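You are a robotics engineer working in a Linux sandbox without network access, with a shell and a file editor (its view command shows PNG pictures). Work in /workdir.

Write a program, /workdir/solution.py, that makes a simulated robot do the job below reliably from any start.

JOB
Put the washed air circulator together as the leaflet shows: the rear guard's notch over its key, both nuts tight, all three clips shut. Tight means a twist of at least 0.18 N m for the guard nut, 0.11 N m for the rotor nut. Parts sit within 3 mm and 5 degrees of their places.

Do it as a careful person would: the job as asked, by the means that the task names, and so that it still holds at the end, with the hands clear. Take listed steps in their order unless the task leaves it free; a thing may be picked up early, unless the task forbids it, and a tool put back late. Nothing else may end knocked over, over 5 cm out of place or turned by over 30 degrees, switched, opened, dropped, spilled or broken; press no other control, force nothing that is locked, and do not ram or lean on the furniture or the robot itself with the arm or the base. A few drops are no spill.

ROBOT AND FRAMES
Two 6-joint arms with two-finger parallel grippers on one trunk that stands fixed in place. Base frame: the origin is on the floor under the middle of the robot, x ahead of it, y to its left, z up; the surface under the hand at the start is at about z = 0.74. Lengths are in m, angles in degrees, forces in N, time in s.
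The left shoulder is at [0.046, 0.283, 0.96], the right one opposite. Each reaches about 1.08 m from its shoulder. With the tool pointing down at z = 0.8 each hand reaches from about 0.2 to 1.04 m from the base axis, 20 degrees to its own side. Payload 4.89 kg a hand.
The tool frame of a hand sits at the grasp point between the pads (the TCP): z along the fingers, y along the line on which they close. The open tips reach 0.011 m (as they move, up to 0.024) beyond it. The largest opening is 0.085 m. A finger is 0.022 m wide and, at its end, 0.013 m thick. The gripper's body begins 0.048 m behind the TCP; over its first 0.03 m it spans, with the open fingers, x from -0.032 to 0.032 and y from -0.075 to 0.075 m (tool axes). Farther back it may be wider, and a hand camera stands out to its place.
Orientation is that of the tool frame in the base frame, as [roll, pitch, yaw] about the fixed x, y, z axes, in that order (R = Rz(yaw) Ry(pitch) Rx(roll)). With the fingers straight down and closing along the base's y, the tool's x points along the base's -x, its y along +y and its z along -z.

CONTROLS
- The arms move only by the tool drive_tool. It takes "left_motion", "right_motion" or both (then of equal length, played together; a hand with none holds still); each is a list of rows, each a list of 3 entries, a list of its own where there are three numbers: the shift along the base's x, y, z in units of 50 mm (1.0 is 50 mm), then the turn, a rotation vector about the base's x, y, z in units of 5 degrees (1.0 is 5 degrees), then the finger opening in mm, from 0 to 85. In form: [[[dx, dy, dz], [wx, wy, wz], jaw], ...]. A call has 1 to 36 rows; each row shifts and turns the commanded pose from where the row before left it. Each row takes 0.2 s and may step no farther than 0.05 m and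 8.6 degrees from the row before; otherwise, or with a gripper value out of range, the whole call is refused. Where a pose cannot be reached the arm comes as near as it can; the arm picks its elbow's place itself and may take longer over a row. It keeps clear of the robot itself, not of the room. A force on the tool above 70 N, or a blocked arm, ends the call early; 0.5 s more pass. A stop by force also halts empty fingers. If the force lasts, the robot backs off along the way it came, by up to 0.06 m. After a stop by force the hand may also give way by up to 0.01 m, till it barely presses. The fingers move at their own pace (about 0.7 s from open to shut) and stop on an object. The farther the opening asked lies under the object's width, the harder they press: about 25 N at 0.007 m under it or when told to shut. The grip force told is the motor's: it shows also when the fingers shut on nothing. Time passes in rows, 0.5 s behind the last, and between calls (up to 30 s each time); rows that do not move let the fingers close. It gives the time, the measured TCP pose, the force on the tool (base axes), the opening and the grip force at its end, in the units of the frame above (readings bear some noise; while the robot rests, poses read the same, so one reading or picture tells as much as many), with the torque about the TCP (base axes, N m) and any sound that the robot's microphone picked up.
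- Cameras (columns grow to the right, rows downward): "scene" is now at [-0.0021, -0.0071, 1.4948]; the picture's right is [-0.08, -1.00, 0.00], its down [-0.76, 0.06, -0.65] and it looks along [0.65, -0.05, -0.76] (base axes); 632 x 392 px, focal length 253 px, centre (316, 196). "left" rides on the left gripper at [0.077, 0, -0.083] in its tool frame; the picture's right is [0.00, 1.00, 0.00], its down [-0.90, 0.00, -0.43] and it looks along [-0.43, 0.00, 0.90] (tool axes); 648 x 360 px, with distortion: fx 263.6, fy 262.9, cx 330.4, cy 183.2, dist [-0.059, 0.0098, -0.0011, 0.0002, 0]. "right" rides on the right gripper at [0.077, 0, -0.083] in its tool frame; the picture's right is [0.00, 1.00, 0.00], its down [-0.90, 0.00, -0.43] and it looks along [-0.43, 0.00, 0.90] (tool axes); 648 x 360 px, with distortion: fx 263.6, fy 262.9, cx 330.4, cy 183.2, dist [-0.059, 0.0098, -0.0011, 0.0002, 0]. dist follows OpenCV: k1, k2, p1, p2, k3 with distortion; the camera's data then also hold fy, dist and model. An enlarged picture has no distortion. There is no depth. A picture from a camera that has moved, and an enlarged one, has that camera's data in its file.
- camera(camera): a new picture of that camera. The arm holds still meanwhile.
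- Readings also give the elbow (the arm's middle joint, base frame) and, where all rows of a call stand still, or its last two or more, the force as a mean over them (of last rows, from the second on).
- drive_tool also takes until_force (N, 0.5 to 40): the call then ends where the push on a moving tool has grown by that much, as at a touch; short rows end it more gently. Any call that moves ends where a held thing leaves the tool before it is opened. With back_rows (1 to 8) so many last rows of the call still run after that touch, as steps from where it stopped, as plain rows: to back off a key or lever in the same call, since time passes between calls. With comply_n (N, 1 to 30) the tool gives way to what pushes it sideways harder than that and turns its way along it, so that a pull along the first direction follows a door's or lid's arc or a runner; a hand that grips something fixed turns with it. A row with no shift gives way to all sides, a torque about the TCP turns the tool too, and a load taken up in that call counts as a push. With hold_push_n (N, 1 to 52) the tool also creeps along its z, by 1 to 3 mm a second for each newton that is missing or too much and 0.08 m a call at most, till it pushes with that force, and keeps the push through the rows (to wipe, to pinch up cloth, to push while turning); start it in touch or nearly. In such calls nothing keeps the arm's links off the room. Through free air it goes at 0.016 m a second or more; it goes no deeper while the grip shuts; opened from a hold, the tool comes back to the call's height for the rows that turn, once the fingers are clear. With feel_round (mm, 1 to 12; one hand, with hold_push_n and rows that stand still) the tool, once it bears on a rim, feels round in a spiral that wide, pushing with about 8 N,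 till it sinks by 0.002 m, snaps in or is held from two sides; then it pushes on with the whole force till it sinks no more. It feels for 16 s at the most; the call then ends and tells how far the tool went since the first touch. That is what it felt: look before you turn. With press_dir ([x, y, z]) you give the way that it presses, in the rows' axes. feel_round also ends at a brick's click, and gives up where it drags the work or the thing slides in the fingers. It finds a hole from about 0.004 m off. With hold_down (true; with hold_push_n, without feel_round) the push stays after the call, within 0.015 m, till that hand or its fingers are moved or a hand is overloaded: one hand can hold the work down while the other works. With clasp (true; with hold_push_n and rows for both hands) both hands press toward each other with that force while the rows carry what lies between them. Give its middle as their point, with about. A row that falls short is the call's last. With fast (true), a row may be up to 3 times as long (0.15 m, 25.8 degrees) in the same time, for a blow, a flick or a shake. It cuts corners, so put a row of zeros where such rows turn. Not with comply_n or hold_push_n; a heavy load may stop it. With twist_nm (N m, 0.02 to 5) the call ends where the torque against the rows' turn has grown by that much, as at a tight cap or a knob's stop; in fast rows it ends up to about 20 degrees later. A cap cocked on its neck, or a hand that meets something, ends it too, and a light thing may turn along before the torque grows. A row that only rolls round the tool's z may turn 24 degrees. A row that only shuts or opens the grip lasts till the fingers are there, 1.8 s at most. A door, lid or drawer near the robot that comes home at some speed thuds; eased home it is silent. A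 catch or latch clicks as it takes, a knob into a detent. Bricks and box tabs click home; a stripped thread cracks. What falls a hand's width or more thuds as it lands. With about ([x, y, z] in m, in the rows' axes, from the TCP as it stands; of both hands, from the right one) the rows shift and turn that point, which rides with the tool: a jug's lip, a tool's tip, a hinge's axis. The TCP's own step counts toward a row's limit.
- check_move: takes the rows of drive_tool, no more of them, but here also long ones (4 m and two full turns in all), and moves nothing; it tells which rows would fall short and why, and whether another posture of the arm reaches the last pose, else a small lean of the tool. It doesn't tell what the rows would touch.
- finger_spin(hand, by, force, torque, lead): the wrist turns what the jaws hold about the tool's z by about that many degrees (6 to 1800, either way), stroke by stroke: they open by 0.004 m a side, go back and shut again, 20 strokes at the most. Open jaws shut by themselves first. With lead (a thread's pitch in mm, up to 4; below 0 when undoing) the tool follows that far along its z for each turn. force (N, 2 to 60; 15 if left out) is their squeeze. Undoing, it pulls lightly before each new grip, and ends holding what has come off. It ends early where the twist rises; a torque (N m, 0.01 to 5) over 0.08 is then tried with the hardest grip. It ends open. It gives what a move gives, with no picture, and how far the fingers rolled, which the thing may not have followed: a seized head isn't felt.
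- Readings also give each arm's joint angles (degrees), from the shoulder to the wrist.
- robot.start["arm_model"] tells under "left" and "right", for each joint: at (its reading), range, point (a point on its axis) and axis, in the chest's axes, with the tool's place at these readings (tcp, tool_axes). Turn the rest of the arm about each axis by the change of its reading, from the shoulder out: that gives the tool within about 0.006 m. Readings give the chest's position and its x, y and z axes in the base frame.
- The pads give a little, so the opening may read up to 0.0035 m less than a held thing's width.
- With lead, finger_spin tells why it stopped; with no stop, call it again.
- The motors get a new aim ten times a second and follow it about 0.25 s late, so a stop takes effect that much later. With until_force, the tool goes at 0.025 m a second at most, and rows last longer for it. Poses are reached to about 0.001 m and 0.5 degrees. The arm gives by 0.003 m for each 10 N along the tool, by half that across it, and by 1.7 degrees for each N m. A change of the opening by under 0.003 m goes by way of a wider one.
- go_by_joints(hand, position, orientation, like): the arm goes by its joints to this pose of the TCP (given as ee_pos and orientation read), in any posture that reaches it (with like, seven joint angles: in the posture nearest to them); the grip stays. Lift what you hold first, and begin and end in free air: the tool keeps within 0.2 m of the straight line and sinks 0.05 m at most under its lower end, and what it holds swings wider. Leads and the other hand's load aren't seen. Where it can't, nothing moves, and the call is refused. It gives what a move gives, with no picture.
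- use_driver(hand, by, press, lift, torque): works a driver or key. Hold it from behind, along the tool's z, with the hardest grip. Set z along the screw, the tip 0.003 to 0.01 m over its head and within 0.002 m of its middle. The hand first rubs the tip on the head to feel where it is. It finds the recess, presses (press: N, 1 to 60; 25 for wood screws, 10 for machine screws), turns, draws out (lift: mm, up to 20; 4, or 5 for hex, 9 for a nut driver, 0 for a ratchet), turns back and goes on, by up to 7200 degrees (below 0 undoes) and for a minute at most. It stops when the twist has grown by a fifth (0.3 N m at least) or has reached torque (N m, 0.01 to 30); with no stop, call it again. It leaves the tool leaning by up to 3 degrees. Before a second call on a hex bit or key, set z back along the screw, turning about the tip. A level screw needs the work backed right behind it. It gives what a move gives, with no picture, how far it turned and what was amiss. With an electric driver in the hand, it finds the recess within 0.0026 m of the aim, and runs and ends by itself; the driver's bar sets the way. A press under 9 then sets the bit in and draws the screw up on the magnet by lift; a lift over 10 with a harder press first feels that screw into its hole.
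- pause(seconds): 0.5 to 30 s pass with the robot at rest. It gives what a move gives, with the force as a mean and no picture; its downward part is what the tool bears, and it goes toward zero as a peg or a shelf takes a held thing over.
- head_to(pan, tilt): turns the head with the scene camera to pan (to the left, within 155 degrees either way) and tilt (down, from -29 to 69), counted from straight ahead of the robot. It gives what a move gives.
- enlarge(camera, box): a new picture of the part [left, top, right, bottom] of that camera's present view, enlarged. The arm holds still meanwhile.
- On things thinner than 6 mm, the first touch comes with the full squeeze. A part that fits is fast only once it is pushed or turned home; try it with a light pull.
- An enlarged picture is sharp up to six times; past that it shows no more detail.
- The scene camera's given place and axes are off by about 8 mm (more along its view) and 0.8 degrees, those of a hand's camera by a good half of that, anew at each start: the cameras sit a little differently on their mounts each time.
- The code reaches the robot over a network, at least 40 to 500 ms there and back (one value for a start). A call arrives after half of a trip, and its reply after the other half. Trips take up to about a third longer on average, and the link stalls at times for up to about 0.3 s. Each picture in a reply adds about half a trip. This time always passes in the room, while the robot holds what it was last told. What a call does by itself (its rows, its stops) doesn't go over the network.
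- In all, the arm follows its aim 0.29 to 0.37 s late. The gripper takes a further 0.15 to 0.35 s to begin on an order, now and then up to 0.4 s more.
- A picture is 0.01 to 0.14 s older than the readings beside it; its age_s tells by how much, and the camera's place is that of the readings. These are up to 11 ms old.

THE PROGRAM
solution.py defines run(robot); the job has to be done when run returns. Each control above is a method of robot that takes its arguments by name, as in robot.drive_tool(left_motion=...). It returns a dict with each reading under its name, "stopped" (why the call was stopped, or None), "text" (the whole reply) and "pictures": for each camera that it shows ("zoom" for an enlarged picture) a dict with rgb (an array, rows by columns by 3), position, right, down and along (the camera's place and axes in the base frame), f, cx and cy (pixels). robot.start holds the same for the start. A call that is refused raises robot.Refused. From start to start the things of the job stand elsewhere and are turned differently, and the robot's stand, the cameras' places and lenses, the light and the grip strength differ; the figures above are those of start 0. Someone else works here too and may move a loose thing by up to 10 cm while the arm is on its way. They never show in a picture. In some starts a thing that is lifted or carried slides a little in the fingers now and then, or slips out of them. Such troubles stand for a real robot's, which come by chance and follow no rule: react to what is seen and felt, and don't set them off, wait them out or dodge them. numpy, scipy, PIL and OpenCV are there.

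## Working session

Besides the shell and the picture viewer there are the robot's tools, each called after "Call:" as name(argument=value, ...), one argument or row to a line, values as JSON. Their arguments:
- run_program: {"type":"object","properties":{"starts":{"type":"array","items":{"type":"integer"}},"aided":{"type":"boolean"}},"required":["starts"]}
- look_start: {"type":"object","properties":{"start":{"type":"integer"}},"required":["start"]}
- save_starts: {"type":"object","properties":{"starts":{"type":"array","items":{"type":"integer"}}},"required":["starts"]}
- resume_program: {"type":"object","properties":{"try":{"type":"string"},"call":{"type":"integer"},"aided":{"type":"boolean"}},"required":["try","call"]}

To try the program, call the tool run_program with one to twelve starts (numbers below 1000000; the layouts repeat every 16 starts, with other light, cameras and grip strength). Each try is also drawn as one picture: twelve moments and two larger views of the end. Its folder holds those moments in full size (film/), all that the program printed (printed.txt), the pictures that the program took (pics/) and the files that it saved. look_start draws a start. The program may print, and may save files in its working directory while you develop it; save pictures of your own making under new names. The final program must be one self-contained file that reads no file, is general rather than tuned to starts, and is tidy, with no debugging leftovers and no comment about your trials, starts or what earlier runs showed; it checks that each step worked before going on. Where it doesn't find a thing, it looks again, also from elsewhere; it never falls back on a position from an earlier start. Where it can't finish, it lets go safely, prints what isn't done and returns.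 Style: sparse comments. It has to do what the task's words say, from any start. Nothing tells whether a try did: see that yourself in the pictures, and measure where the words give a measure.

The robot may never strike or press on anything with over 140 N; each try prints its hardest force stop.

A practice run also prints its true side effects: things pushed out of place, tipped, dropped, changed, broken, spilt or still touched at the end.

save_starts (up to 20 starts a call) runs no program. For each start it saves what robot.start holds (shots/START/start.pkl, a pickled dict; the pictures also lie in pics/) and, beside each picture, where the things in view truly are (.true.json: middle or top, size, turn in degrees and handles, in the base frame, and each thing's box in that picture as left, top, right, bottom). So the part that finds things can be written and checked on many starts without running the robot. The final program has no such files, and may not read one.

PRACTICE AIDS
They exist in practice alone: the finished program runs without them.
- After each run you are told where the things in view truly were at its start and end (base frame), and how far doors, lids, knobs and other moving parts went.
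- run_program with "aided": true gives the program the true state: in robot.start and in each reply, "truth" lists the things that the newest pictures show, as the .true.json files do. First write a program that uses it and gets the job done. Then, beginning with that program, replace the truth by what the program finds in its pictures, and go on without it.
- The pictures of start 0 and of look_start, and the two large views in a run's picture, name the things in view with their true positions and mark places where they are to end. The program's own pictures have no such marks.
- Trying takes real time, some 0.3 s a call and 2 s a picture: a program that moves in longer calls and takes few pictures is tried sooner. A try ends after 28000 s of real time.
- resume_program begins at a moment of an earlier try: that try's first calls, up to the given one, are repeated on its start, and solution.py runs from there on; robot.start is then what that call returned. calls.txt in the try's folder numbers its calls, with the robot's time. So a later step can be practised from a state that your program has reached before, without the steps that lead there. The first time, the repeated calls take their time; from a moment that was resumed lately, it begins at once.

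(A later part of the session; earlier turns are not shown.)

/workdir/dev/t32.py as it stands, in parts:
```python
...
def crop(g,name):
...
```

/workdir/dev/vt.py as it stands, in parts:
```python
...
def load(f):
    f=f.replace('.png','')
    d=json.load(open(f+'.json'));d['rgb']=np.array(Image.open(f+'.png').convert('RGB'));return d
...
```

```bash
cd /workdir; cat src/c_arm.py
```

```text
# ---------------------------------------------------------------- arms

def finger_balls(gap):
    tip, half = fingertip(gap), gap / 2
    balls = [(x, half + 0.0065, tip - z, 0.007) for x in (-0.005, 0.005) for z in (0.007, 0.018, 0.03)]
    balls += [(0.0, half + 0.014, tip - 0.045, 0.016), (0.0, half / 2 + 0.025, tip - 0.06, 0.018),
              (0.0, 0.067, -0.038, 0.012)]
    return np.array(balls + [(x, -y, z, r) for x, y, z, r in balls])


HAND_BALLS = np.array(
    [(x, y, -0.066, 0.02) for x in (-0.014, 0.014) for y in (-0.055, -0.025, 0.0, 0.025, 0.055)]
    + [(0.0, 0.0, -z, 0.043) for z in (0.1, 0.135, 0.17, 0.21, 0.26)]
    + [(x, y, z, 0.027) for x in (-0.022, 0.022) for y in (-0.024, 0.024) for z in (-0.1, -0.13)]
    + [(-0.034, 0.0, -0.095, 0.028), (0.082, 0.0, -0.094, 0.03), (0.055, 0.0, -0.125, 0.025)])


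class Arm:
    """One arm: readings, reach, clearance and guarded moves."""

    def __init__(self, robot, name, room):
        self.robot, self.name, self.room = robot, name, room
        self.side = 1 if name == "left" else -1
        start = robot.start
        self.base = np.add(start["chest position"], start["arm_model"][name]["point"][0])
        self.rest = np.array([self.base[0] + 0.36, self.base[1], TABLE + 0.44])
        self.load = None
        self.read(start)
        self.aim = self.p, self.R
        self.jaw = min(85.0, 1000 * self.gap)
        self.camera = Camera(self, start["pictures"][name])

    def read(self, reply):
        self.p = np.array(reply[self.name + "_ee_pos"], float)
        self.R = Rotation.from_euler("xyz", reply[self.name + "_orientation"], degrees=True).as_matrix()
        self.gap = reply[self.name + "_finger_gap"]
        self.force = np.array(reply.get(self.name + "_mean force", reply[self.name + "_force"]), float)
        self.stopped = reply["stopped"] or ("it fell short" if "out of reach" in reply["text"] else None)
        if self.load:
            p, R = self.load.in_hand
            self.load.p, self.load.R = self.p + self.R @ p, self.R @ R
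        return reply

    def take(self, part):
        """From here on the part's pose follows the hand."""
        self.load = part
        part.in_hand = self.R.T @ (part.p - self.p), self.R.T @ part.R

    def leave(self):
        self.load.in_hand = None
        self.load = None

    def holding(self, p, R):
        """The tool's pose that gives the load this pose."""
        own_p, own_R = self.load.in_hand
        axes = R @ own_R.T
        return p - axes @ own_p, axes

    def heading(self, point):
        d = point - self.base
        return bearing(d) + self.side * np.degrees(np.arcsin(np.clip(0.1333 / norm(d[..., :2]), -1, 1)))

    def posture(self, p, R):
        """Spare reach, wrist roll, and balls (centres, radii) round the forearm and wrist."""
        z = R[..., 2]
        wrist = p - 0.242 * z
        heading = self.heading(wrist)
        ahead, out = radial(heading), self.side * radial(heading + 90.0)
        link = unit(np.cross(z, out * self.side))
        knuckle = wrist - 0.0997 * link
        end = knuckle + 0.1333 * out
        span = end - self.base
        length = norm(span)
        rise = np.arctan2(span[..., 2], dot(span, ahead))
        rise = rise + np.arccos(np.clip((length ** 2 + 0.425 ** 2 - 0.392 ** 2) / (0.85 * length), -1, 1))
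        elbow = self.base + 0.425 * (ahead * np.cos(rise)[..., None] + UP * np.sin(rise)[..., None])
        roll = np.degrees(np.arctan2(dot(np.cross(link, R[..., 0]), z), -dot(link, R[..., 0])))
        balls = [end + (elbow - end) * t for t in np.linspace(0, 0.9, 7)]
        balls += [end + 0.025 * out, end - 0.06 * out, knuckle - 0.025 * link, knuckle + 0.04 * link]
        off_trunk, off_other = knuckle[..., 0] - 0.19, norm((wrist - self.rest * [1, -1, 1])[..., :2]) - 0.24
        spare = np.min([0.817 - length, length - 0.2, off_trunk, off_other], 0)
        return spare, roll, np.stack(balls, -2), np.full(len(balls), 0.048)

    def clearance(self, p, R, gap=None, touching=(), with_load=True):
        """Least distance to the room. Fingers and load may touch the table and the things named."""
        _, _, centres, radii = self.posture(p, R)

        def placed(balls):
            return p[..., None, :] + np.einsum("...ij,nj->...ni", R, balls[:, :3])

        skip = [self.load] if self.load else []
        least = self.room.clearance(np.concatenate([centres, placed(HAND_BALLS)], -2),
                                    np.r_[radii, HAND_BALLS[:, 3]], skip)
        front = finger_balls(self.gap if gap is None else gap)
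        if self.load and with_load:
            front = np.vstack([front, self.load.balls_in_hand()])
        near = self.room.clearance(placed(front), front[:, 3], skip + list(touching), table=not touching)
        return np.minimum(least, near)

    def cost(self, p, R, need=0.004, **kwargs):
        """How awkward these poses are; infinite where out of reach or too near to something."""
        spare, roll, _, _ = self.posture(p, R)
        room, within = np.zeros(spare.shape), (spare > 0.004) & (abs(roll) < 168)
        room[within] = self.clearance(p[within], R[within], **kwargs)
        cost = 1500 * np.maximum(0.03 - spare, 0) + 800 * np.maximum(0.025 - room, 0)
        cost = cost + 0.02 * abs(roll) + 0.5 * np.maximum(abs(roll) - 150, 0)
        return np.where(room > need, cost, np.inf)

    def _angles(self, p, R):
        """Lean as a rotation vector, and yaw unwrapped to suit the wrist's roll."""
        lean = tipping(-R[:, 2])
        yaw = bearing(-(turn(-lean) @ R)[:, 0])
        about = self.heading(p - 0.242 * R[:, 2]) + self.posture(p, R)[1]
        return lean, about + wrap(yaw - about)

    def line(self, start, goal, step=0.04, ease=False):
        (p0, R0), (p1, R1) = start, goal
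        (lean0, yaw0), (lean1, yaw1) = self._angles(p0, R0), self._angles(p1, R1)
        swing = abs(yaw1 - yaw0) + np.degrees(norm(lean1 - lean0))
        rows = max(norm(p1 - p0) / step, swing / 8.0, 1e-3)
        n = int(np.ceil(rows * (1.3 if ease and rows > 1 else 1.0)))
        t = np.arange(1, n + 1) / n
        if ease:
            t = t - 0.28 * np.sin(2 * np.pi * t) / (2 * np.pi)
        axes = turn(lean0 + np.outer(t, lean1 - lean0)) @ spin(yaw0 + t * (yaw1 - yaw0)) @ TOOL_DOWN
        return p0 + np.outer(t, p1 - p0), axes

    def _rows(self, points, axes):
        shifts = np.diff(np.vstack([self.aim[0], points]), axis=0) / 0.05
        before = np.concatenate([self.aim[1][None], axes[:-1]])
        turns = Rotation.from_matrix(axes @ before.transpose(0, 2, 1)).as_rotvec(degrees=True) / 5
        return [[s.tolist(), w.tolist(), self.jaw] for s, w in zip(shifts, turns)]

    def still(self, rows):
        return [[[0, 0, 0], [0, 0, 0], self.jaw]] * rows

    def drive(self, rows, **options):
        for i in range(0, len(rows), 36):
            self.read(self.robot.drive_tool(**{self.name + "_motion": rows[i:i + 36]}, **options))
            if self.stopped:
                self.aim = self.p, self.R
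                break
        return not self.stopped

    def follow(self, points, axes, settle=0, **options):
        """Rows count from the commanded pose, about which the measured one scatters."""
        done = self.drive(self._rows(points, axes) + self.still(settle), **options)
        trust = 0.15 if done and norm(self.p - points[-1]) < 0.007 and angle_between(self.R, axes[-1]) < 3 else 1.0
        off = Rotation.from_matrix(self.R @ axes[-1].T).as_rotvec()
        self.aim = points[-1] + trust * (self.p - points[-1]), turn(trust * off) @ axes[-1]
        return done

    def move(self, p, R=None, step=0.03, settle=0, **options):
        """Straight move; False if something stopped it."""
        goal = (np.array(p, float), self.aim[1] if R is None else R)
        return self.follow(*self.line(self.aim, goal, step, not options), settle, **options)

    def feel_in(self):
        self.drive(self.still(3), hold_push_n=6, feel_round=3, press_dir=[0, 0, -1])
        self.aim = self.p, self.R

    def slide(self, shift):
        """Moves level while pressing down lightly."""
        rows = self._rows(*self.line(self.aim, (self.aim[0] + shift, self.aim[1]), 0.004))
        self.drive(self.still(2) + rows, hold_push_n=4, press_dir=[0, 0, -1])
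        self.aim = self.p, self.R

    def spin(self, **options):
        """True if the twist rose to the torque asked for."""
        self.read(self.robot.finger_spin(hand=self.name, **options))
        self.aim = self.p, self.R
        return "rose to the torque" in (self.stopped or "")

    def wring(self, goal):
        """Turns a seated nut on in small steps, pressing so that the fan stays put; gives the twist that it bore."""
        self.move(self.aim[0] + 0.002 * UP)
        self.grip(0)
        step = {self.name + "_motion": [[[0, 0, 0], [0, 0, -0.2], 0.0]] * 2}
        best = 0.0
        for _ in range(12):
            replies = [self.robot.drive_tool(**step, hold_push_n=8, press_dir=[0, 0, -1], hold_down=True)]
            replies += [self.robot.pause(seconds=0.5) for _ in range(2)]
            best = max(best, np.mean([self.read(reply)[self.name + "_ft_torque"][2] for reply in replies]))
            if best > goal:
                break
        self.aim = self.p, self.R
        return best

    def holds(self):
        return self.gap > self.load.width - 0.004

    def feel(self):
        self.drive(self.still(5))
        return self.force

    def grip(self, jaw):
        self.jaw = float(jaw)
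        self.drive(self.still(1))

    def _raised(self, p, R, height):
        via = np.array([p[0], p[1], max(p[2], height)])
        while self.posture(via, R)[0] < 0.01 and norm(via - self.base) > 0.4:
            via = via - 0.005 * radial(bearing(via - self.base))
        return via if via[2] > p[2] else p, R

    def _advance(self, start, goal, need):
        """The last clear pose within reach on the straight way from start; the goal itself if all is clear."""
        points, axes = self.line(start, goal, 0.012)
        spare, roll, _, _ = self.posture(points, axes)
        least = min(0.002, self.posture(*self.aim)[0] - 0.001)
        good = np.cumprod((spare > least) & (abs(roll) < 173) & (self.clearance(points, axes) >= need(points))).sum()
        return goal if good == len(points) else (points[good - 1], axes[good - 1]) if good else start

    def _is_clear(self, way, need):
        return all(self._advance(a, b, need) is b for a, b in zip(way, way[1:]))

    def _plain_ways(self, start, goal):
        yield [start, goal]
        for back in (0.0, 0.08):
            ends = [(p - back * R[:, 2], R) for p, R in (start, goal)]
            for height in np.arange(TABLE + 0.1, TABLE + 0.52, 0.04):
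                way = [start, ends[0], *(self._raised(*end, height) for end in ends), ends[1], goal]
                yield [start] + [b for a, b in zip(way, way[1:]) if b is goal or norm(b[0] - a[0]) > 1e-6]

    def _winding_ways(self, start, goal, need):
        """Ways through two random trees that grow from both ends."""
        random = np.random.default_rng(0)
        trees = [[start]], [[goal]]
        for i in range(240):
            tree = trees[i % 2]
            branch = tree[random.integers(len(tree))]
            aim = branch[-1][0] + random.normal(0.04 * UP, 0.06), turn(random.normal(0, 0.15, 3)) @ branch[0][1]
            tip = self._advance(branch[-1], aim, need)
            if norm(tip[0] - branch[-1][0]) > 0.01:
                tree.append(branch + [tip])
                other = max(trees[1 - i % 2], key=lambda b: 2 * b[-1][0][2] - norm(b[-1][0] - tip[0]))
                if self._is_clear([tip, other[-1]], need):
                    way = tree[-1] + other[::-1]
                    yield self._shortened(way[::-1] if i % 2 else way, need)

    def _shortened(self, way, need):
        if len(way) < 3:
            return way
        far = next((k for k in range(len(way) - 1, 1, -1) if self._is_clear([way[0], way[k]], need)), 1)
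        return way[:1] + self._shortened(way[far:], need)

    def route(self, p, R):
        """Poses along a way to this pose that keeps clear of the room, the more so the farther from its ends."""
        start, goal = self.aim, (p, R)
        if self.posture(p, R)[0] < 0:
            raise Trouble(f"the {self.name} arm does not reach so far")
        ends = [(end[0], self.clearance(*end) - 0.002) for end in (start, goal)]
        if ends[1][1] < -0.015:
            raise Trouble(f"there is no room for the {self.name} arm")
        for margin in (0.022, 0.014, 0.008):
            def need(points, margin=margin):
                near = [room + 12 * margin * np.maximum(norm(points - end) - 0.012, 0) for end, room in ends]
                return np.minimum(margin, np.minimum(*near))

            for way in itertools.chain(self._plain_ways(start, goal), self._winding_ways(start, goal, need)):
                if self._is_clear(way, need):
                    return way
        raise Trouble(f"there is no clear way for the {self.name} arm")

    def travel(self, p, R, jaw=None, settle=1):
        if jaw is not None:
            self.jaw = float(jaw)
        way, legs = self.route(np.array(p, float), R), []
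        for leg in zip(way, way[1:]):
            room = self.clearance(*self.line(*leg, 0.012)).min()
            legs.append(self.line(*leg, np.clip(room, 0.012, 0.025 if self.load else 0.045), True))
        if not self.follow(*map(np.concatenate, zip(*legs)), settle):
            raise Trouble(f"the {self.name} arm was stopped: {self.stopped}")

    def lift(self, rise):
        """Raises the load off the table, slantwise where that keeps the hand clearer."""
        slant, way = grid((0, 0.25, 0.5, 0.75, 1), range(0, 360, 30))
        points = self.p + np.multiply.outer((0.25, 0.5, 0.75, 1), rise * (UP + slant[:, None] * radial(way)))
        axes = np.broadcast_to(self.R, points.shape + (3,))
        room = np.minimum(self.clearance(points, axes, touching=[self.load]), 0.015).mean(0)
        outward = self.room.overhang(self.load.p + points[-1] - self.p)
        best = (room - 0.002 * slant - 0.05 * outward - (self.posture(points[-1], axes[-1])[0] < 0.002)).argmax()
        return self.move(points[-1, best], step=0.012, settle=1)

    def park(self):
        if norm(self.p - self.rest) > 0.02:
            self.travel(self.rest, tool_axes(0.0), jaw=85, settle=0)

    def sight(self, target, spot, yaws=range(-180, 180, 30), leans=range(0, 56, 5), ways=(-60, -30, 0, 30, 60)):
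        """Cheapest pose that brings the target to this spot of the tool frame, with its cost; a load stays level."""
        yaw, lean, toward = grid(yaws, leans, ways)
        heading = self.heading(target)
        R = tool_axes(heading + yaw, lean, heading + toward)
        if self.load:
            R = R @ TOOL_DOWN @ self.load.in_hand[1].T
        p = target - R @ spot
        cost = self.cost(p, R, need=0.015) + lean + 0.01 * abs(toward) + 0.04 * angle_between(R, self.R)
        cost = cost + 25 * self.room.blockers(p + R @ self.camera.mount_p, target)
        if self.load:
            carried = p + R @ self.load.in_hand[0]
            cost = cost + 100 * norm((carried - self.load.p)[:, :2]) + 800 * self.room.overhang(carried)
        best = cost.argmin()
        return cost[best], p[best], R[best]
```

```bash
cd /workdir; cat dev/spy.py; ls dev; cat dr.sh lg.sh fl.sh sum.sh
```

```text
# ======== development spy
import pickle as _pk, time as _tm, traceback as _tb, base64 as _b64
_LOG=open('log.txt','w');_S=dict(n=0,clock=0,T={},k=0)
_NM={'motor':'circulator motor','rear guard':'rear wire guard','front guard':'front wire guard'}
np.set_printoptions(precision=1,suppress=True,linewidth=200)
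def _log(*a):print(f"{_S['n']:4d} {_S['clock']:6.1f}",*a,file=_LOG,flush=True)
class _Robot:
    def __init__(s,r):
        s._r=r;s.start=r.start;s.Refused=r.Refused
    def __getattr__(s,name):
        f=getattr(s._r,name)
        def g(**k):
            _S['n']+=1;r=f(**k);_S['clock']=r.get('clock',_S['clock'])
            if 'tq' in _S:_S['tq'].append(max(r['left_ft_torque'][2],r['right_ft_torque'][2],key=abs))
            if name in('camera','enlarge'):_S['T']={t['name']:t for t in r.get('truth',[])}
            if 'out of reach' in r['text']:_log('!! TROUBLE short',[l for l in r['text'].split('\n') if 'out of reach' in l])
            if r.get('stopped') or r.get('heard') or name=='finger_spin' or 'hold_push_n' in k and 'hold_down' not in k:
                h=k.get('hand') or ('left' if 'left_motion' in k else 'right')
                _log('     >',name,{a:b for a,b in k.items() if 'motion' not in a},str(r.get('stopped'))[:170],{a:b for a,b in r.items() if not a.startswith(('left','right','chest','head','text','pict','truth','clock','stopped'))},'z',r[h+'_ee_pos'][2],'gap',r[h+'_finger_gap'],'F',r[h+'_force'])
            return r
        return g
def _vs(t):
    d=_S['T'].get(_NM.get(t.name,t.name))
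    if not d or t.p is None:return ''
    c=t.p+t.R@np.array([-.0095*(t.name=='rear guard'),0,{'motor':.0845,'rear guard':.021}.get(t.name,t.height/2)])
    e=(c-d['centre'])*1e3
    if t.name=='rotor':e=e[2:]
    y=f" dyaw {wrap(t.yaw-d['yaw']+90):.1f}" if t.name in('motor','rear guard') else ''
    return f"| err {e} truetilt {d.get('tilt')}{y}"
def _ti(s,m):Exception.__init__(s,m);_log('!! TROUBLE',m)
Trouble.__init__=_ti
_fit=fit
def fit(*a,**k):
    r=_fit(*a,**k);_S['sh']=r[2];return r
_gauge=Thing.gauge
_feel=Arm.feel
def _fl(a):
    r=_feel(a);_log('     feel',r);return r
Arm.feel=_fl
def _g(self,view,*a,**k):
    p0,R0=self.p,self.R;t0=_tm.process_time();ok=_gauge(self,view,*a,**k)
    _log('   gauge',self.name,'HELD' if self.in_hand else '','ok' if ok else 'FAIL',(_S['sh']*100).astype(int),'p',(self.p-[0,0,TABLE])*1e3,'moved',(self.p-p0)*1e3,f'tilt {tilt_of(self.R):.1f}',_vs(self),f'{_tm.process_time()-t0:.1f}s')
    _pk.dump(dict(n=_S['n'],name=self.name,p0=p0,R0=R0,p=self.p,R=self.R,a=a,k=k,ok=ok,fix=view.camera.fix,grey=view.camera.grey,held=bool(self.in_hand),T=_S['T'],
        view={k:v for k,v in view.__dict__.items() if k not in('camera','layers','rgb')},open=np.packbits(view.layer('open')>.5)),open('gauges.pkl','ab'))
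    return ok
Thing.gauge=_g
def _wrap(name):
    f=getattr(Job,name)
    def g(self,*a,**k):
        _log(name,*[getattr(x,'name',x) for x in a if isinstance(x,(Thing,Arm,int,float,bool))])
        r=f(self,*a,**k)
        if name=='plan_grip':
            R=self.grip_poses(a[0],a[0].p,a[0].R)[1][r[2]];_log('   -> plan',r[1].name,f'lean {tilt_of(-R):.0f} cost {r[0]:.0f}')
        elif name=='calibrate':_log('   -> fix',a[0].camera.fix*1e3,_vs(self.motor))
        elif name in('candidates','stray_places'):_log('   ->',*[(p-[0,0,TABLE])*1e3 for p in r])
        elif name=='free_place':_log('   -> place',r[0]*1e3)
        elif isinstance(r,(bool,np.bool_)):_log('   ->',name,r)
        return r
    setattr(Job,name,g)
for _n in _WRAP:_wrap(_n)
def _state(job):
    return dict(things=[{k:v for k,v in t.__dict__.items()} for t in job.room.things],fan=[job.room.things.index(t) for t in job.fan],
        cams=[{k:(v if k!='first' else dict(v,rgb=None)) for k,v in a.camera.__dict__.items() if k!='arm'} for a in job.arms],arm=job.arms.index(job.arm),jaws=[a.jaw for a in job.arms],
        model=job.robot.start['arm_model'],n=_S['n'])
_steps=Job.steps
def _st(job):
    S=_steps(job);first=0
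    if _RESUME:
        D=_pk.loads(_b64.b64decode(_RESUME));first=D['i'];_S['n']=D['n']
        for t,d in zip(job.room.things,D['things']):t.__dict__.update(d)
        if job.motor.keyed_at is None:job.motor.keyed_at=job.motor.p
        for t in job.parts:
            if t.first_seen is None:t.first_seen=t.p
        job.room.mark_table([job.motor.p,*(t.first_seen for t in job.parts),*job.leaflet.hulls()[0]])
        job.fan=[job.room.things[i] for i in D['fan']];job.arm=job.arms[D['arm']]
        for a,d,j in zip(job.arms,D['cams'],D['jaws']):a.camera.__dict__.update(d);a.camera.first['rgb']=np.zeros((360,648,3),np.uint8);a.jaw=j
    job._S=S
    return S[first:_LAST]
_persist=Job.persist
def _ps(job,step,part=None):
    i=[k for k,x in enumerate(job._S) if x[1]==step and x[2] is part][0]
    _log('=====',i,job._S[i][0])
    if i==1 or i>3:
        job.arm.drive(job.arm.still(1));_pk.dump(dict(_state(job),i=i),open(f'state{i}.pkl','wb'))
    while _PUSH:
        n,d=_PUSH.pop(0);t=getattr(job,n);home=t.first_seen;t.first_seen=t.p+[*d,0];_log('#### PUSH',n,d)
        try:job.slide_back(t)
        except Trouble:pass
        t.first_seen=home
    if step==job.mount and part.name.replace(' ','_') in _FLIP:
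        _log('#### FLIP',part.name);job.find(part);part.overturn()
        try:job.set_upright(part)
        except Trouble:pass
    _persist(job,step,part)
Job.persist=_ps
_sk=Part.seek
def _s2(s,v):
    _pk.dump(dict(n=_S['n'],name=s.name,p=s.p,T=_S['T'],views=[dict(fix=w.camera.fix,grey=w.camera.grey,jpg=cv2.imencode('.png',w.rgb)[1],open=np.packbits(w.layer('open')>.5),view={k:x for k,x in w.__dict__.items() if k not in('camera','layers','rgb')}) for w in v]),open('seeks.pkl','ab')) if _S.setdefault('sk',[]).append(1) or len(_S['sk'])<9 else 0
    p=s.p;t=_tm.process_time();r=_sk(s,v);_log('   seek',s.name,len(v),r,(p-[0,0,TABLE])*1e3,'->',(s.p-[0,0,TABLE])*1e3,f'tilt {tilt_of(s.R):.1f}',s.R[:,2]*100,_vs(s),f'{_tm.process_time()-t:.1f}s');return r
Part.seek=_s2
_pl=Job.place
if _RESUME:TRIES=4+len(_DROPS)
def _p2(job,part):
    if _RAND and part.name not in _S and part.name[:_RAND[1]] in _RAND[0]:
        _S[part.name]=1;g=np.random.default_rng(int(part.p[0]*1e6));_DROPS.append((int(g.uniform(10,220)),int(g.uniform(0,360))))
    if not _DROPS:return _pl(job,part)
    r,a=_DROPS.pop(0);arm=job.arm;seat,R=job.seat_pose(part);R=R if part is job.rear else job.easiest_turn(seat,R@TURNS,job.fan)
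    for a in range(int(a),int(a)+360,40):
        pose=arm.holding(job.motor.p+HOVER*UP+r/1e3*radial(a),R)
        if np.isfinite(arm.cost(pose[0][None],pose[1][None],.02)[0]) and (r<120 or abs(wrap(a-bearing(part.home-job.motor.p)))<70):break
    _log('#### DROP',r,a);arm.travel(*pose)
    arm.grip(part.jaw+8);arm.drive(arm.still(3));arm.grip(0);raise Trouble('dropped on purpose')
Job.place=_p2
_et=Job.easiest_turn
def _e2(job,*a):
    r=_et(job,*a)
    if r is None:_log('   !! TROUBLE-ish no turn goes')
    return r
Job.easiest_turn=_e2
_wr=Arm.wring
def _w2(a,goal):
    def yaws():
        a.robot.camera(camera=a.name);T=_S['T']
        return [T[k]['yaw'] if k in T else None for k in('guard nut','rotor nut','circulator motor')]
    y=yaws() if _TQ else '';_S['tq']=[];z=a.p[2];r=_wr(a,goal)
    _log('#### WRING',goal,f'{r:.2f}',_S.pop('tq')[2:],f'dz {(a.p[2]-z)*1e3:.1f}',y,yaws() if _TQ else '');return r
Arm.wring=_w2
_cs=RearGuard.clip_swing
def _h(s,v,a):
    r=_cs(s,v,a);h=s.p+s.R@spin(a)@CLIP_HINGE
    t=[x['now'] for k,x in _S['T'].items() if 'clip' in k and norm(x['pivot']-h)<.02]
    if len(v)>1 or (t and abs(t[0]-r)>20):_log('     swing',a,len(v),'views',r,'true',t)
    return r
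RearGuard.clip_swing=_h
_lf=Arm.lift
def _l2(a,rise):
    p=a.p;r=_lf(a,rise);c=a.clearance(a.p,a.R)
    if c<.012 or norm((a.p-p)[:2])>.005:_log('     lift',(a.p-p)*1e3,f'room {c*1e3:.1f}')
    return r
Arm.lift=_l2
_gr=Arm.grip
def _g2(a,j):
    _gr(a,j)
    if j<20:_log(f'     grip {j} gap {a.gap*1e3:.1f}')
Arm.grip=_g2
_rt=Arm.route
def _r(a,p,R):
    t=_tm.process_time();w=_rt(a,p,R);t=_tm.process_time()-t
    if t>1:_log(f'     route {len(w)} {t:.1f}s')
    return w
Arm.route=_r
_ll=Leaflet.locate
def _l(s,v):
    r=_ll(s,v);d=_S['T'].get('leaflet')
    _log('     leaflet',r,s.p*1e3 if r else '',((s.p+.0965*s.R[:,1]-d['centre'])[:2]*1e3,round(wrap(s.yaw-d['yaw']),1)) if d and r else '');return r
Leaflet.locate=_l
Job.steps=_st
_run=run
def run(robot):
    r=_Robot(robot)
    if _RESUME:
        D=_pk.loads(_b64.b64decode(_RESUME));r.start=dict(robot.start,arm_model=D['model'],pictures={n:dict(c['first'],rgb=np.zeros((360,648,3),np.uint8)) for n,c in zip(('left','right'),D['cams'])})
    try:_run(r)
    except Exception:
        _log(_tb.format_exc());print(_tb.format_exc()[-600:])
    _log('END')
ba.py
blade.py
c3.npy
cal.pkl
clipt.py
collect_tail.py
e1.py
e2.py
e3.py
e4.py
e5.py
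e6.py
e7.py
e8.py
e9.py
ed.py
g.py
geo.py
geo2.py
kin_test.py
mc.py
off.py
p40.py
p41.py
p42.py
p43.py
plan.py
plan2.py
rg.py
shape.py
shape2.py
side.py
solution_v7.py
spy.py
t1.py
t10.py
t11.py
t12.py
t13.py
t14.py
t15.py
t16.py
t17.py
t18.py
t19.py
t2.py
t20.py
t21.py
t22.py
t23.py
t3.py
t30.py
t31.py
t32.py
t33.py
t34.py
t35.py
t36.py
t4.py
t40.py
t41.py
t42.py
t5.py
t6.py
t7.py
t8.py
t9.py
vt.py
x0.py
x1.py
x2.py
x3.py
#!/bin/bash
grep -E "####|TROUBLE|seek|Traceback|Error|heard|bring_near|gauge $2|-> \[|swing_clip|END|lower F" runs/$1/log.txt | grep -vE "HELD ok|click" | sed 's/moved \[[^]]*\] //' | ./fl.sh ${4:-150} | head -${3:-70}
#!/bin/bash
# lg.sh run from to
awk -v a=$2 -v b=$3 '$1>=a&&$1<=b' runs/$1/log.txt | grep -vE '^ *[0-9]+ +[0-9.]+ (plan_grip|lower|sits|candidates|spin_nut|find)( |$)' | sed 's/stopped in row/row/; s/(\(left\|right\) hand): the force on the tool changed by as much as was asked; the commanded pose now[a-z ]*/FORCE/; s/ [0-9.]*s$//; s/  */ /g; s/truetilt/tt/' | cut -c1-${4:-230}
#!/bin/bash
grep -vE '^ *[0-9]+ +[0-9.]+ (plan_grip|lower|sits|candidates|spin_nut|empty_hand|find_fan|free_place)( |$)' | sed 's/stopped in row/row/; s/ [0-9.]*s$//; s/  */ /g; s/truetilt/tt/; s/; the commanded pose is now the measured one//; s/(\(left\|right\) hand): the force on the tool changed by as much as was asked; the commanded pose now[a-z ]*/FORCE/; s/drive_tool //' | cut -c1-${1:-150}
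#!/bin/bash
# sum.sh runprefix : notable events
for d in runs/$1_*; do echo "## $d"; grep -E "TROUBLE|Traceback|Error|lower False|swing [0-9]|  lift|FAIL|heard|left the tool|route [0-9]+ [0-9]{2}" $d/log.txt | grep -vE "swing_clip|swing [0-9]+ 1 views|  lift|click|rotor nut HELD FAIL" | awk '!/click/||!/drive_tool \{\} None/' | ./fl.sh ${2:-140} | head -${3:-14}; done
```

```bash
cd /workdir; grep -h -o -E "the (rear guard|guard nut|rotor nut|rotor|front guard) was not found\. Not done" runs/0[4-6]*/printed.txt | sort | uniq -c; echo; grep -l "Stopped, because" runs/0[4-6]*/printed.txt | while read f; do echo "$f: $(grep 'Stopped, because' $f | cut -c1-140)"; done
```

```text
      6 the front guard was not found. Not done
      1 the guard nut was not found. Not done
      1 the rear guard was not found. Not done
      1 the rotor nut was not found. Not done
      3 the rotor was not found. Not done

runs/040_start89/printed.txt: Stopped, because the rotor nut does not go on. Not done: rotor nut on, rotor nut tight.
runs/042_start95/printed.txt: Stopped, because the front guard is not where it was. Not done: front guard on, clips shut.
runs/044_start118/printed.txt: Stopped, because the front guard is out of reach. Not done: front guard on, clips shut.
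runs/048_start118/printed.txt: Stopped, because the front guard is out of reach. Not done: front guard within reach.
runs/050_start118/printed.txt: Stopped, because the front guard is out of reach. Not done: front guard within reach.
runs/052_start118/printed.txt: Stopped, because the front guard is out of reach. Not done: front guard within reach.
runs/054_start118/printed.txt: Stopped, because the front guard is out of reach. Not done: front guard within reach.
runs/056_start129/printed.txt: Stopped, because the motor cannot be seen from enough sides. Not done: rear guard on, guard nut on, guard nut tight, rotor on, rotor nut on,
runs/056_start130/printed.txt: Stopped, because the motor cannot be seen from enough sides. Not done: rear guard on, guard nut on, guard nut tight, rotor on, rotor nut on,
runs/056_start131/printed.txt: Stopped, because the motor cannot be seen from enough sides. Not done: rear guard on, guard nut on, guard nut tight, rotor on, rotor nut on,
runs/056_start135/printed.txt: Stopped, because the motor is not where it was. Not done: rear guard on, guard nut on, guard nut tight, rotor on, rotor nut on, rotor nut ti
runs/056_start137/printed.txt: Stopped, because the motor's key was not found. Not done: rear guard on, guard nut on, guard nut tight, rotor on, rotor nut on, rotor nut ti
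runs/056_start139/printed.txt: Stopped, because the guard nut was not found. Not done: guard nut on, guard nut tight, rotor on, rotor nut on, rotor nut tight, front guard 
runs/057_start129/printed.txt: Stopped, because the rear guard was not found. Not done: rear guard on, guard nut on.
runs/058_start144/printed.txt: Stopped, because the guard nut is out of reach. Not done: guard nut on, guard nut tight, rotor on, rotor nut on, rotor nut tight.
runs/060_start176/printed.txt: Stopped, because the front guard was not found. Not done: front guard on, clips shut.
runs/060_start177/printed.txt: Stopped, because the leaflet could not be moved. Not done: rotor nut on, rotor nut tight, front guard on, clips shut.
runs/060_start178/printed.txt: Stopped, because the front guard was not found. Not done: front guard on, clips shut.
runs/060_start179/printed.txt: Stopped, because the rotor was not found. Not done: rotor on, rotor nut on, rotor nut tight, front guard on, clips shut.
runs/060_start181/printed.txt: Stopped, because the front guard was not found. Not done: front guard on, clips shut.
runs/060_start184/printed.txt: Stopped, because the rotor nut was not found. Not done: rotor nut on, rotor nut tight, front guard on, clips shut.
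runs/060_start185/printed.txt: Stopped, because the front guard was not found. Not done: front guard on, clips shut.
runs/060_start187/printed.txt: Stopped, because the leaflet could not be moved. Not done: guard nut on, guard nut tight, rotor on, rotor nut on, rotor nut tight, front gua
runs/060_start188/printed.txt: Stopped, because the rotor was not found. Not done: rotor on, rotor nut on, rotor nut tight, front guard on, clips shut.
runs/060_start189/printed.txt: Stopped, because the rotor was not found. Not done: rotor on, rotor nut on, rotor nut tight, front guard on, clips shut.
runs/060_start191/printed.txt: Stopped, because the front guard was not found. Not done: front guard on, clips shut.
runs/067_start1855/printed.txt: Stopped, because the front guard was not found. Not done: front guard on, clips shut.
```

```bash
cd /workdir; for s in 176 178 179 181 185 188 189 191; do echo "## $s"; grep -E "DROP" runs/060_start$s/log.txt | tr '\n' ';'; echo; grep -E "truetilt" runs/060_start$s/log.txt | grep -E "front guard|gauge rotor |seek rotor " | tail -2 | cut -c1-220; done; cat dev/off.py | head -40; ls runs/067_start1855/pics/383*; cat runs/067_start1855/pics/383_zoom.json
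```

```text
## 176
 161  486.7 #### DROP 103 107; 283  792.7 #### DROP 95 14; 462 1316.2 #### DROP 67 87;
 955 2841.2    seek front guard 5 False [688.3 -87.5  48. ] -> [688.3 -87.5  48. ] tilt 0.0 [  0.   0. 100.] | err [ -64.7 -154.5   48.5] truetilt 180 9.9s
 967 2883.0    seek front guard 5 False [ 752. -102.   24.] -> [ 752. -102.   24.] tilt 0.0 [  0.   0. 100.] | err [  -1.  -169.    24.5] truetilt 180 8.6s
## 178
 163  491.9 #### DROP 17 355; 275  739.0 #### DROP 198 258; 380 1074.2 #### DROP 68 139;
 817 2389.7    seek front guard 5 False [717.3  23.4   0. ] -> [717.3  23.4   0. ] tilt 0.0 [  0.   0. 100.] | err [ 405.3 -330.6  740.5] truetilt 0 11.2s
 828 2425.1    seek front guard 5 False [710.5 -39.7  84. ] -> [710.5 -39.7  84. ] tilt 0.0 [  0.   0. 100.] | err [ 398.5 -393.7  824.5] truetilt 0 10.8s
## 179
 163  479.1 #### DROP 193 247;
 395 1059.0    seek rotor 5 False [ 937.3 -795.7  144. ] -> [ 937.3 -795.7  144. ] tilt 0.0 [  0.   0. 100.] | err [884.] truetilt 0 13.2s
 422 1132.1    seek rotor 5 False [ 937.3 -795.7  144. ] -> [ 937.3 -795.7  144. ] tilt 0.0 [  0.   0. 100.] | err [884.] truetilt 0 15.1s
## 181
 184  497.4 #### DROP 173 347; 285  742.6 #### DROP 203 171; 396 1074.3 #### DROP 118 99;
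 878 2508.2    seek front guard 5 False [738.3  12.4   0. ] -> [738.3  12.4   0. ] tilt 0.0 [  0.   0. 100.] | err [-8.7 10.4 -0.5] truetilt 176 12.0s
 889 2543.2    seek front guard 5 False [725.3 -99.  132. ] -> [725.3 -99.  132. ] tilt 0.0 [  0.   0. 100.] | err [ -21.7 -101.   131.5] truetilt 176 12.0s
## 185
 171  547.3 #### DROP 34 201; 263  772.5 #### DROP 45 115; 441 1259.0 #### DROP 149 565;
 882 2584.9    seek front guard 5 False [711.  63.  84.] -> [711.  63.  84.] tilt 0.0 [  0.   0. 100.] | err [ 299.  -211.   824.5] truetilt 0 11.9s
 893 2621.2    seek front guard 5 False [685.   22.3 156. ] -> [685.   22.3 156. ] tilt 0.0 [  0.   0. 100.] | err [ 273.  -251.7  896.5] truetilt 0 12.1s
## 188
 164  523.7 #### DROP 177 260;
 427 1260.5    seek rotor 5 False [ 942.2 -765.5  132. ] -> [ 942.2 -765.5  132. ] tilt 0.0 [  0.   0. 100.] | err [857.] truetilt 21 16.6s
 455 1343.7    seek rotor 5 False [ 956. -798.  108.] -> [ 956. -798.  108.] tilt 0.0 [  0.   0. 100.] | err [833.] truetilt 21 18.7s
## 189
 164  505.6 #### DROP 214 342;
 196  569.3    gauge rotor  FAIL [7 0] p [ 803.1 -358.1    0. ] moved [0. 0. 0.] tilt 0.0 | err [700.] truetilt 0 0.4s
 219  632.5    seek rotor 5 False [ 655.8 -756.4   96. ] -> [ 655.8 -756.4   96. ] tilt 0.0 [  0.   0. 100.] | err [796.] truetilt 0 14.8s
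## 191
 193  560.7 #### DROP 193 592; 309  810.4 #### DROP 207 659; 415 1146.4 #### DROP 167 550;
 854 2466.6    seek front guard 5 False [728.7  -2.9 108. ] -> [728.7  -2.9 108. ] tilt 0.0 [  0.   0. 100.] | err [382.7 110.1 848.5] truetilt 0 9.5s
 865 2499.7    seek front guard 5 False [745.7  70.1   0. ] -> [745.7  70.1   0. ] tilt 0.0 [  0.   0. 100.] | err [399.7 183.1 740.5] truetilt 0 10.4s
"""offline helpers"""
import pickle,sys,glob,os,types,json,functools,time,numpy as np
from PIL import Image
src='\n\n'.join(open(f).read() for f in sorted(glob.glob('/workdir/src/[a-z]_*.py')))
exec(src,globals())
np.set_printoptions(precision=1,suppress=True,linewidth=200)
def load(run,i):
    D=pickle.load(open(f'/workdir/runs/{run}/state{i}.pkl','rb'))
    class Rb: Refused=KeyError
    r=Rb();r.start=dict(pickle.load(open(sorted(glob.glob('/workdir/shots/*/start.pkl'))[0],'rb')),arm_model=D['model'])
    job=Job(r)
    for t,d in zip(job.room.things,D['things']):t.__dict__.update(d)
    job.fan=[job.room.things[i] for i in D['fan']];job.arm=job.arms[D['arm']]
    for a,d,j in zip(job.arms,D['cams'],D['jaws']):a.camera.__dict__.update(d);a.jaw=j
    return job
def draw(v,edges,p,R):
    im=v.rgb.copy()
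    for e in edges:
        for u in silhouette(v,e,p,R)[1]:
            if np.isfinite(u).all() and abs(u).max()<5000:cv2.circle(im,tuple(int(round(x)) for x in u),1,(255,0,255),-1)
    return im
def sheet(ims,cols,s=1,name='m'):
    w,h=int(420*s),int(280*s);rows=-(-len(ims)//cols);S=np.zeros((rows*h,cols*w,3),np.uint8)
    for i,im in enumerate(ims):
        k=min(w/im.shape[1],h/im.shape[0]);im=cv2.resize(im,None,fx=k,fy=k,interpolation=cv2.INTER_AREA)[:h,:w]
        S[i//cols*h:i//cols*h+im.shape[0],i%cols*w:i%cols*w+im.shape[1]]=im
    Image.fromarray(S).save(f'/workdir/pics/{name}.png')
STARTS=[int(os.path.basename(f)[:-4]) for f in glob.glob('/workdir/data/*.pkl') if os.path.basename(f)[:-4].isdigit()]
runs/067_start1855/pics/383_zoom.json
runs/067_start1855/pics/383_zoom.png
{"position": [0.659, -0.061, 1.0964], "right": [0.4656, 0.8839, 0.045], "down": [0.7564, -0.4238, 0.4983], "along": [0.4595, -0.198, -0.8658], "f": 554.6, "cx": 329.3, "cy": 348.9, "age_s": 0.077}
```

```bash
cd /workdir; python3 - <<'E'
import pickle,glob,json,numpy as np
from PIL import Image
S=pickle.load(open(sorted(glob.glob('shots/*/start.pkl'))[0],'rb'))
for k,v in S['arm_model']['left'].items():print(k,v)
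P='runs/067_start1855/pics/'
t=np.array([.754,-.098,.77])
for f in sorted(glob.glob(P+'*_zoom.json')):
    n=int(f.split('/')[-1][:3])
    if n<374:continue
    d=json.load(open(f));q=t-d['position'];z=q@d['along']
    u,v=d['cx']+d['f']*(q@d['right'])/z,d['cy']+d['f']*(q@d['down'])/z
    w,h=Image.open(f[:-4]+'png').size
    if z>0 and 100<u<w-100 and 80<v<h-80 and n<520:print(n,d['position'],round(u),round(v),round(d['f']/z),w,h)
i=Image.open(P+'395_zoom.png').crop((70,70,430,360)).resize((1440,1160),Image.LANCZOS);i.save('/tmp/z.png')
E
ls runs/060_start176/*.pkl runs/060_start181/*.pkl; sed -n '/#### DROP 67/,+14p' runs/060_start176/log.txt | cut -c1-150; sed -n '/#### DROP 118/,+14p' runs/060_start181/log.txt | cut -c1-150
```

```text
at [5.65, 7.87, 0.0, 99.32, 107.21, 89.98, 5.67]
range [[-170.0, 170.0], [-95.0, 112.0], [0.0, 0.0], [2.0, 164.0], [-66.0, 273.0], [-170.0, 170.0], [-175.0, 175.0]]
point [[0.06, 0.42, 0.0], [0.0464, 0.2827, 0.0], [0.0464, 0.2827, 0.0], [0.1172, 0.4073, 0.421], [0.4899, 0.3704, 0.3052], [0.4774, 0.2441, 0.3052], [0.5769, 0.2342, 0.2052]]
axis [[0.0, 0.0, -1.0], [0.0984, 0.9951, 0.0], [0.0, 0.0, 0.0], [0.0984, 0.9951, 0.0], [-0.0984, -0.9951, 0.0], [0.9951, -0.0984, 0.0004], [-0.0003, 0.0003, 1.0]]
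slides [False, False, False, False, False, False, False]
tcp [0.577, 0.2341, 0.0632]
tool_axes [[-1.0, -0.0003, -0.0003], [-0.0003, 1.0, -0.0003], [0.0003, -0.0003, -1.0]]
381 [0.6369, -0.209, 0.9645] 303 234 1722 648 359
383 [0.659, -0.061, 1.0964] 324 224 1663 648 359
395 [0.6181, -0.1911, 0.9765] 253 240 1651 648 359
397 [0.6847, -0.1491, 1.1028] 265 220 1634 648 359
448 [0.6315, -0.2118, 0.9738] 316 265 1636 648 359
451 [0.6876, -0.1564, 1.1027] 316 248 1571 648 359
454 [0.6653, -0.1258, 1.1432] 328 245 1444 648 359
456 [0.7328, -0.0283, 1.1434] 348 212 1490 648 359
458 [0.5193, -0.0455, 1.076] 340 260 1516 648 359
460 [0.5772, -0.2653, 1.0763] 316 264 1516 648 359
462 [0.7716, -0.1754, 1.143] 298 221 1490 648 359
477 [0.6588, -0.024, 1.1496] 200 176 1167 648 359
481 [0.5414, 0.0289, 1.0903] 202 207 1204 648 359
504 [0.627, -0.2126, 0.9641] 294 246 1668 648 359
507 [0.7166, -0.1714, 1.1018] 303 210 1661 648 359
510 [0.6471, -0.0477, 1.1358] 335 229 1536 648 359
512 [0.7619, -0.0237, 1.1432] 345 196 1539 648 359
514 [0.6241, 0.0936, 1.0759] 343 241 1578 648 359
516 [0.5154, -0.1064, 1.0767] 328 248 1562 648 359
518 [0.69, -0.1566, 1.1434] 306 215 1517 648 359
runs/060_start176/gauges.pkl
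runs/060_start176/seeks.pkl
runs/060_start176/state1.pkl
runs/060_start176/state10.pkl
runs/060_start176/state11.pkl
runs/060_start176/state4.pkl
runs/060_start176/state5.pkl
runs/060_start176/state6.pkl
runs/060_start176/state7.pkl
runs/060_start176/state8.pkl
runs/060_start176/state9.pkl
runs/060_start181/gauges.pkl
runs/060_start181/seeks.pkl
runs/060_start181/state1.pkl
runs/060_start181/state10.pkl
runs/060_start181/state11.pkl
runs/060_start181/state4.pkl
runs/060_start181/state5.pkl
runs/060_start181/state6.pkl
runs/060_start181/state7.pkl
runs/060_start181/state8.pkl
runs/060_start181/state9.pkl
 462 1316.2 #### DROP 67 87
 466 1329.0      grip 0 gap 0.0
 466 1329.0 !! TROUBLE dropped on purpose
 466 1329.0 recover front guard
 466 1329.0 empty_hand
 469 1333.7 find_fan
 471 1335.9    gauge rear guard  ok [100  43  25   8 100  95] p [ 735.5 -174.1  105.1] moved [-0.1 -0.1 -0. ] tilt 0.0 | err [ 0.2 -1.2  0.1] truetilt
 471 1335.9    -> find_fan True
 471 1335.9 find front guard
 473 1340.8    gauge front guard  FAIL [ 4 22] p [ 738.2 -107.     0. ] moved [0. 0. 0.] tilt 0.0 | err [ -14.8 -174.     0.5] truetilt 180 0.3s
 475 1344.4    gauge front guard  FAIL [ 2 27] p [ 738.2 -107.     0. ] moved [0. 0. 0.] tilt 0.0 | err [ -14.8 -174.     0.5] truetilt 180 0.2s
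 477 1346.1 candidates
 477 1346.1    -> [ 580.9 -795.1    0. ] [737.1  60.    0. ]
 479 1352.3    gauge front guard  FAIL [6 0] p [ 580.9 -795.1    0. ] moved [0. 0. 0.] tilt 0.0 | err [-172.1 -862.1    0.5] truetilt 180 0.3s
 481 1354.4    gauge front guard  FAIL [2 0] p [ 580.9 -795.1    0. ] moved [0. 0. 0.] tilt 0.0 | err [-172.1 -862.1    0.5] truetilt 180 0.3s
 396 1074.3 #### DROP 118 99
 396 1074.3      route 4 1.5s
 401 1089.7      grip 0 gap 0.0
 401 1089.7 !! TROUBLE dropped on purpose
 401 1089.7 recover front guard
 401 1089.7 empty_hand
 404 1094.5 find_fan
 406 1097.2    gauge rear guard  ok [100  40  16   6 100  95] p [ 804.4 -255.2  104.8] moved [ 0.3  0.1 -0. ] tilt 0.0 | err [ 0.8  0.2 -0.2] truetilt
 406 1097.2    -> find_fan True
 406 1097.2 find front guard
 408 1101.1    gauge front guard  FAIL [11  0] p [ 786.4 -139.2    0. ] moved [0. 0. 0.] tilt 0.0 | err [  39.4 -141.2   -0.5] truetilt 176 0.2s
 410 1103.4    gauge front guard  FAIL [8 0] p [ 786.4 -139.2    0. ] moved [0. 0. 0.] tilt 0.0 | err [  39.4 -141.2   -0.5] truetilt 176 0.3s
 412 1105.2 candidates
 412 1105.2    -> [750.4  -0.8   0. ]
 414 1110.9    gauge front guard  FAIL [ 7 27] p [750.4  -0.8   0. ] moved [0. 0. 0.] tilt 0.0 | err [ 3.4 -2.8 -0.5] truetilt 176 0.4s
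```

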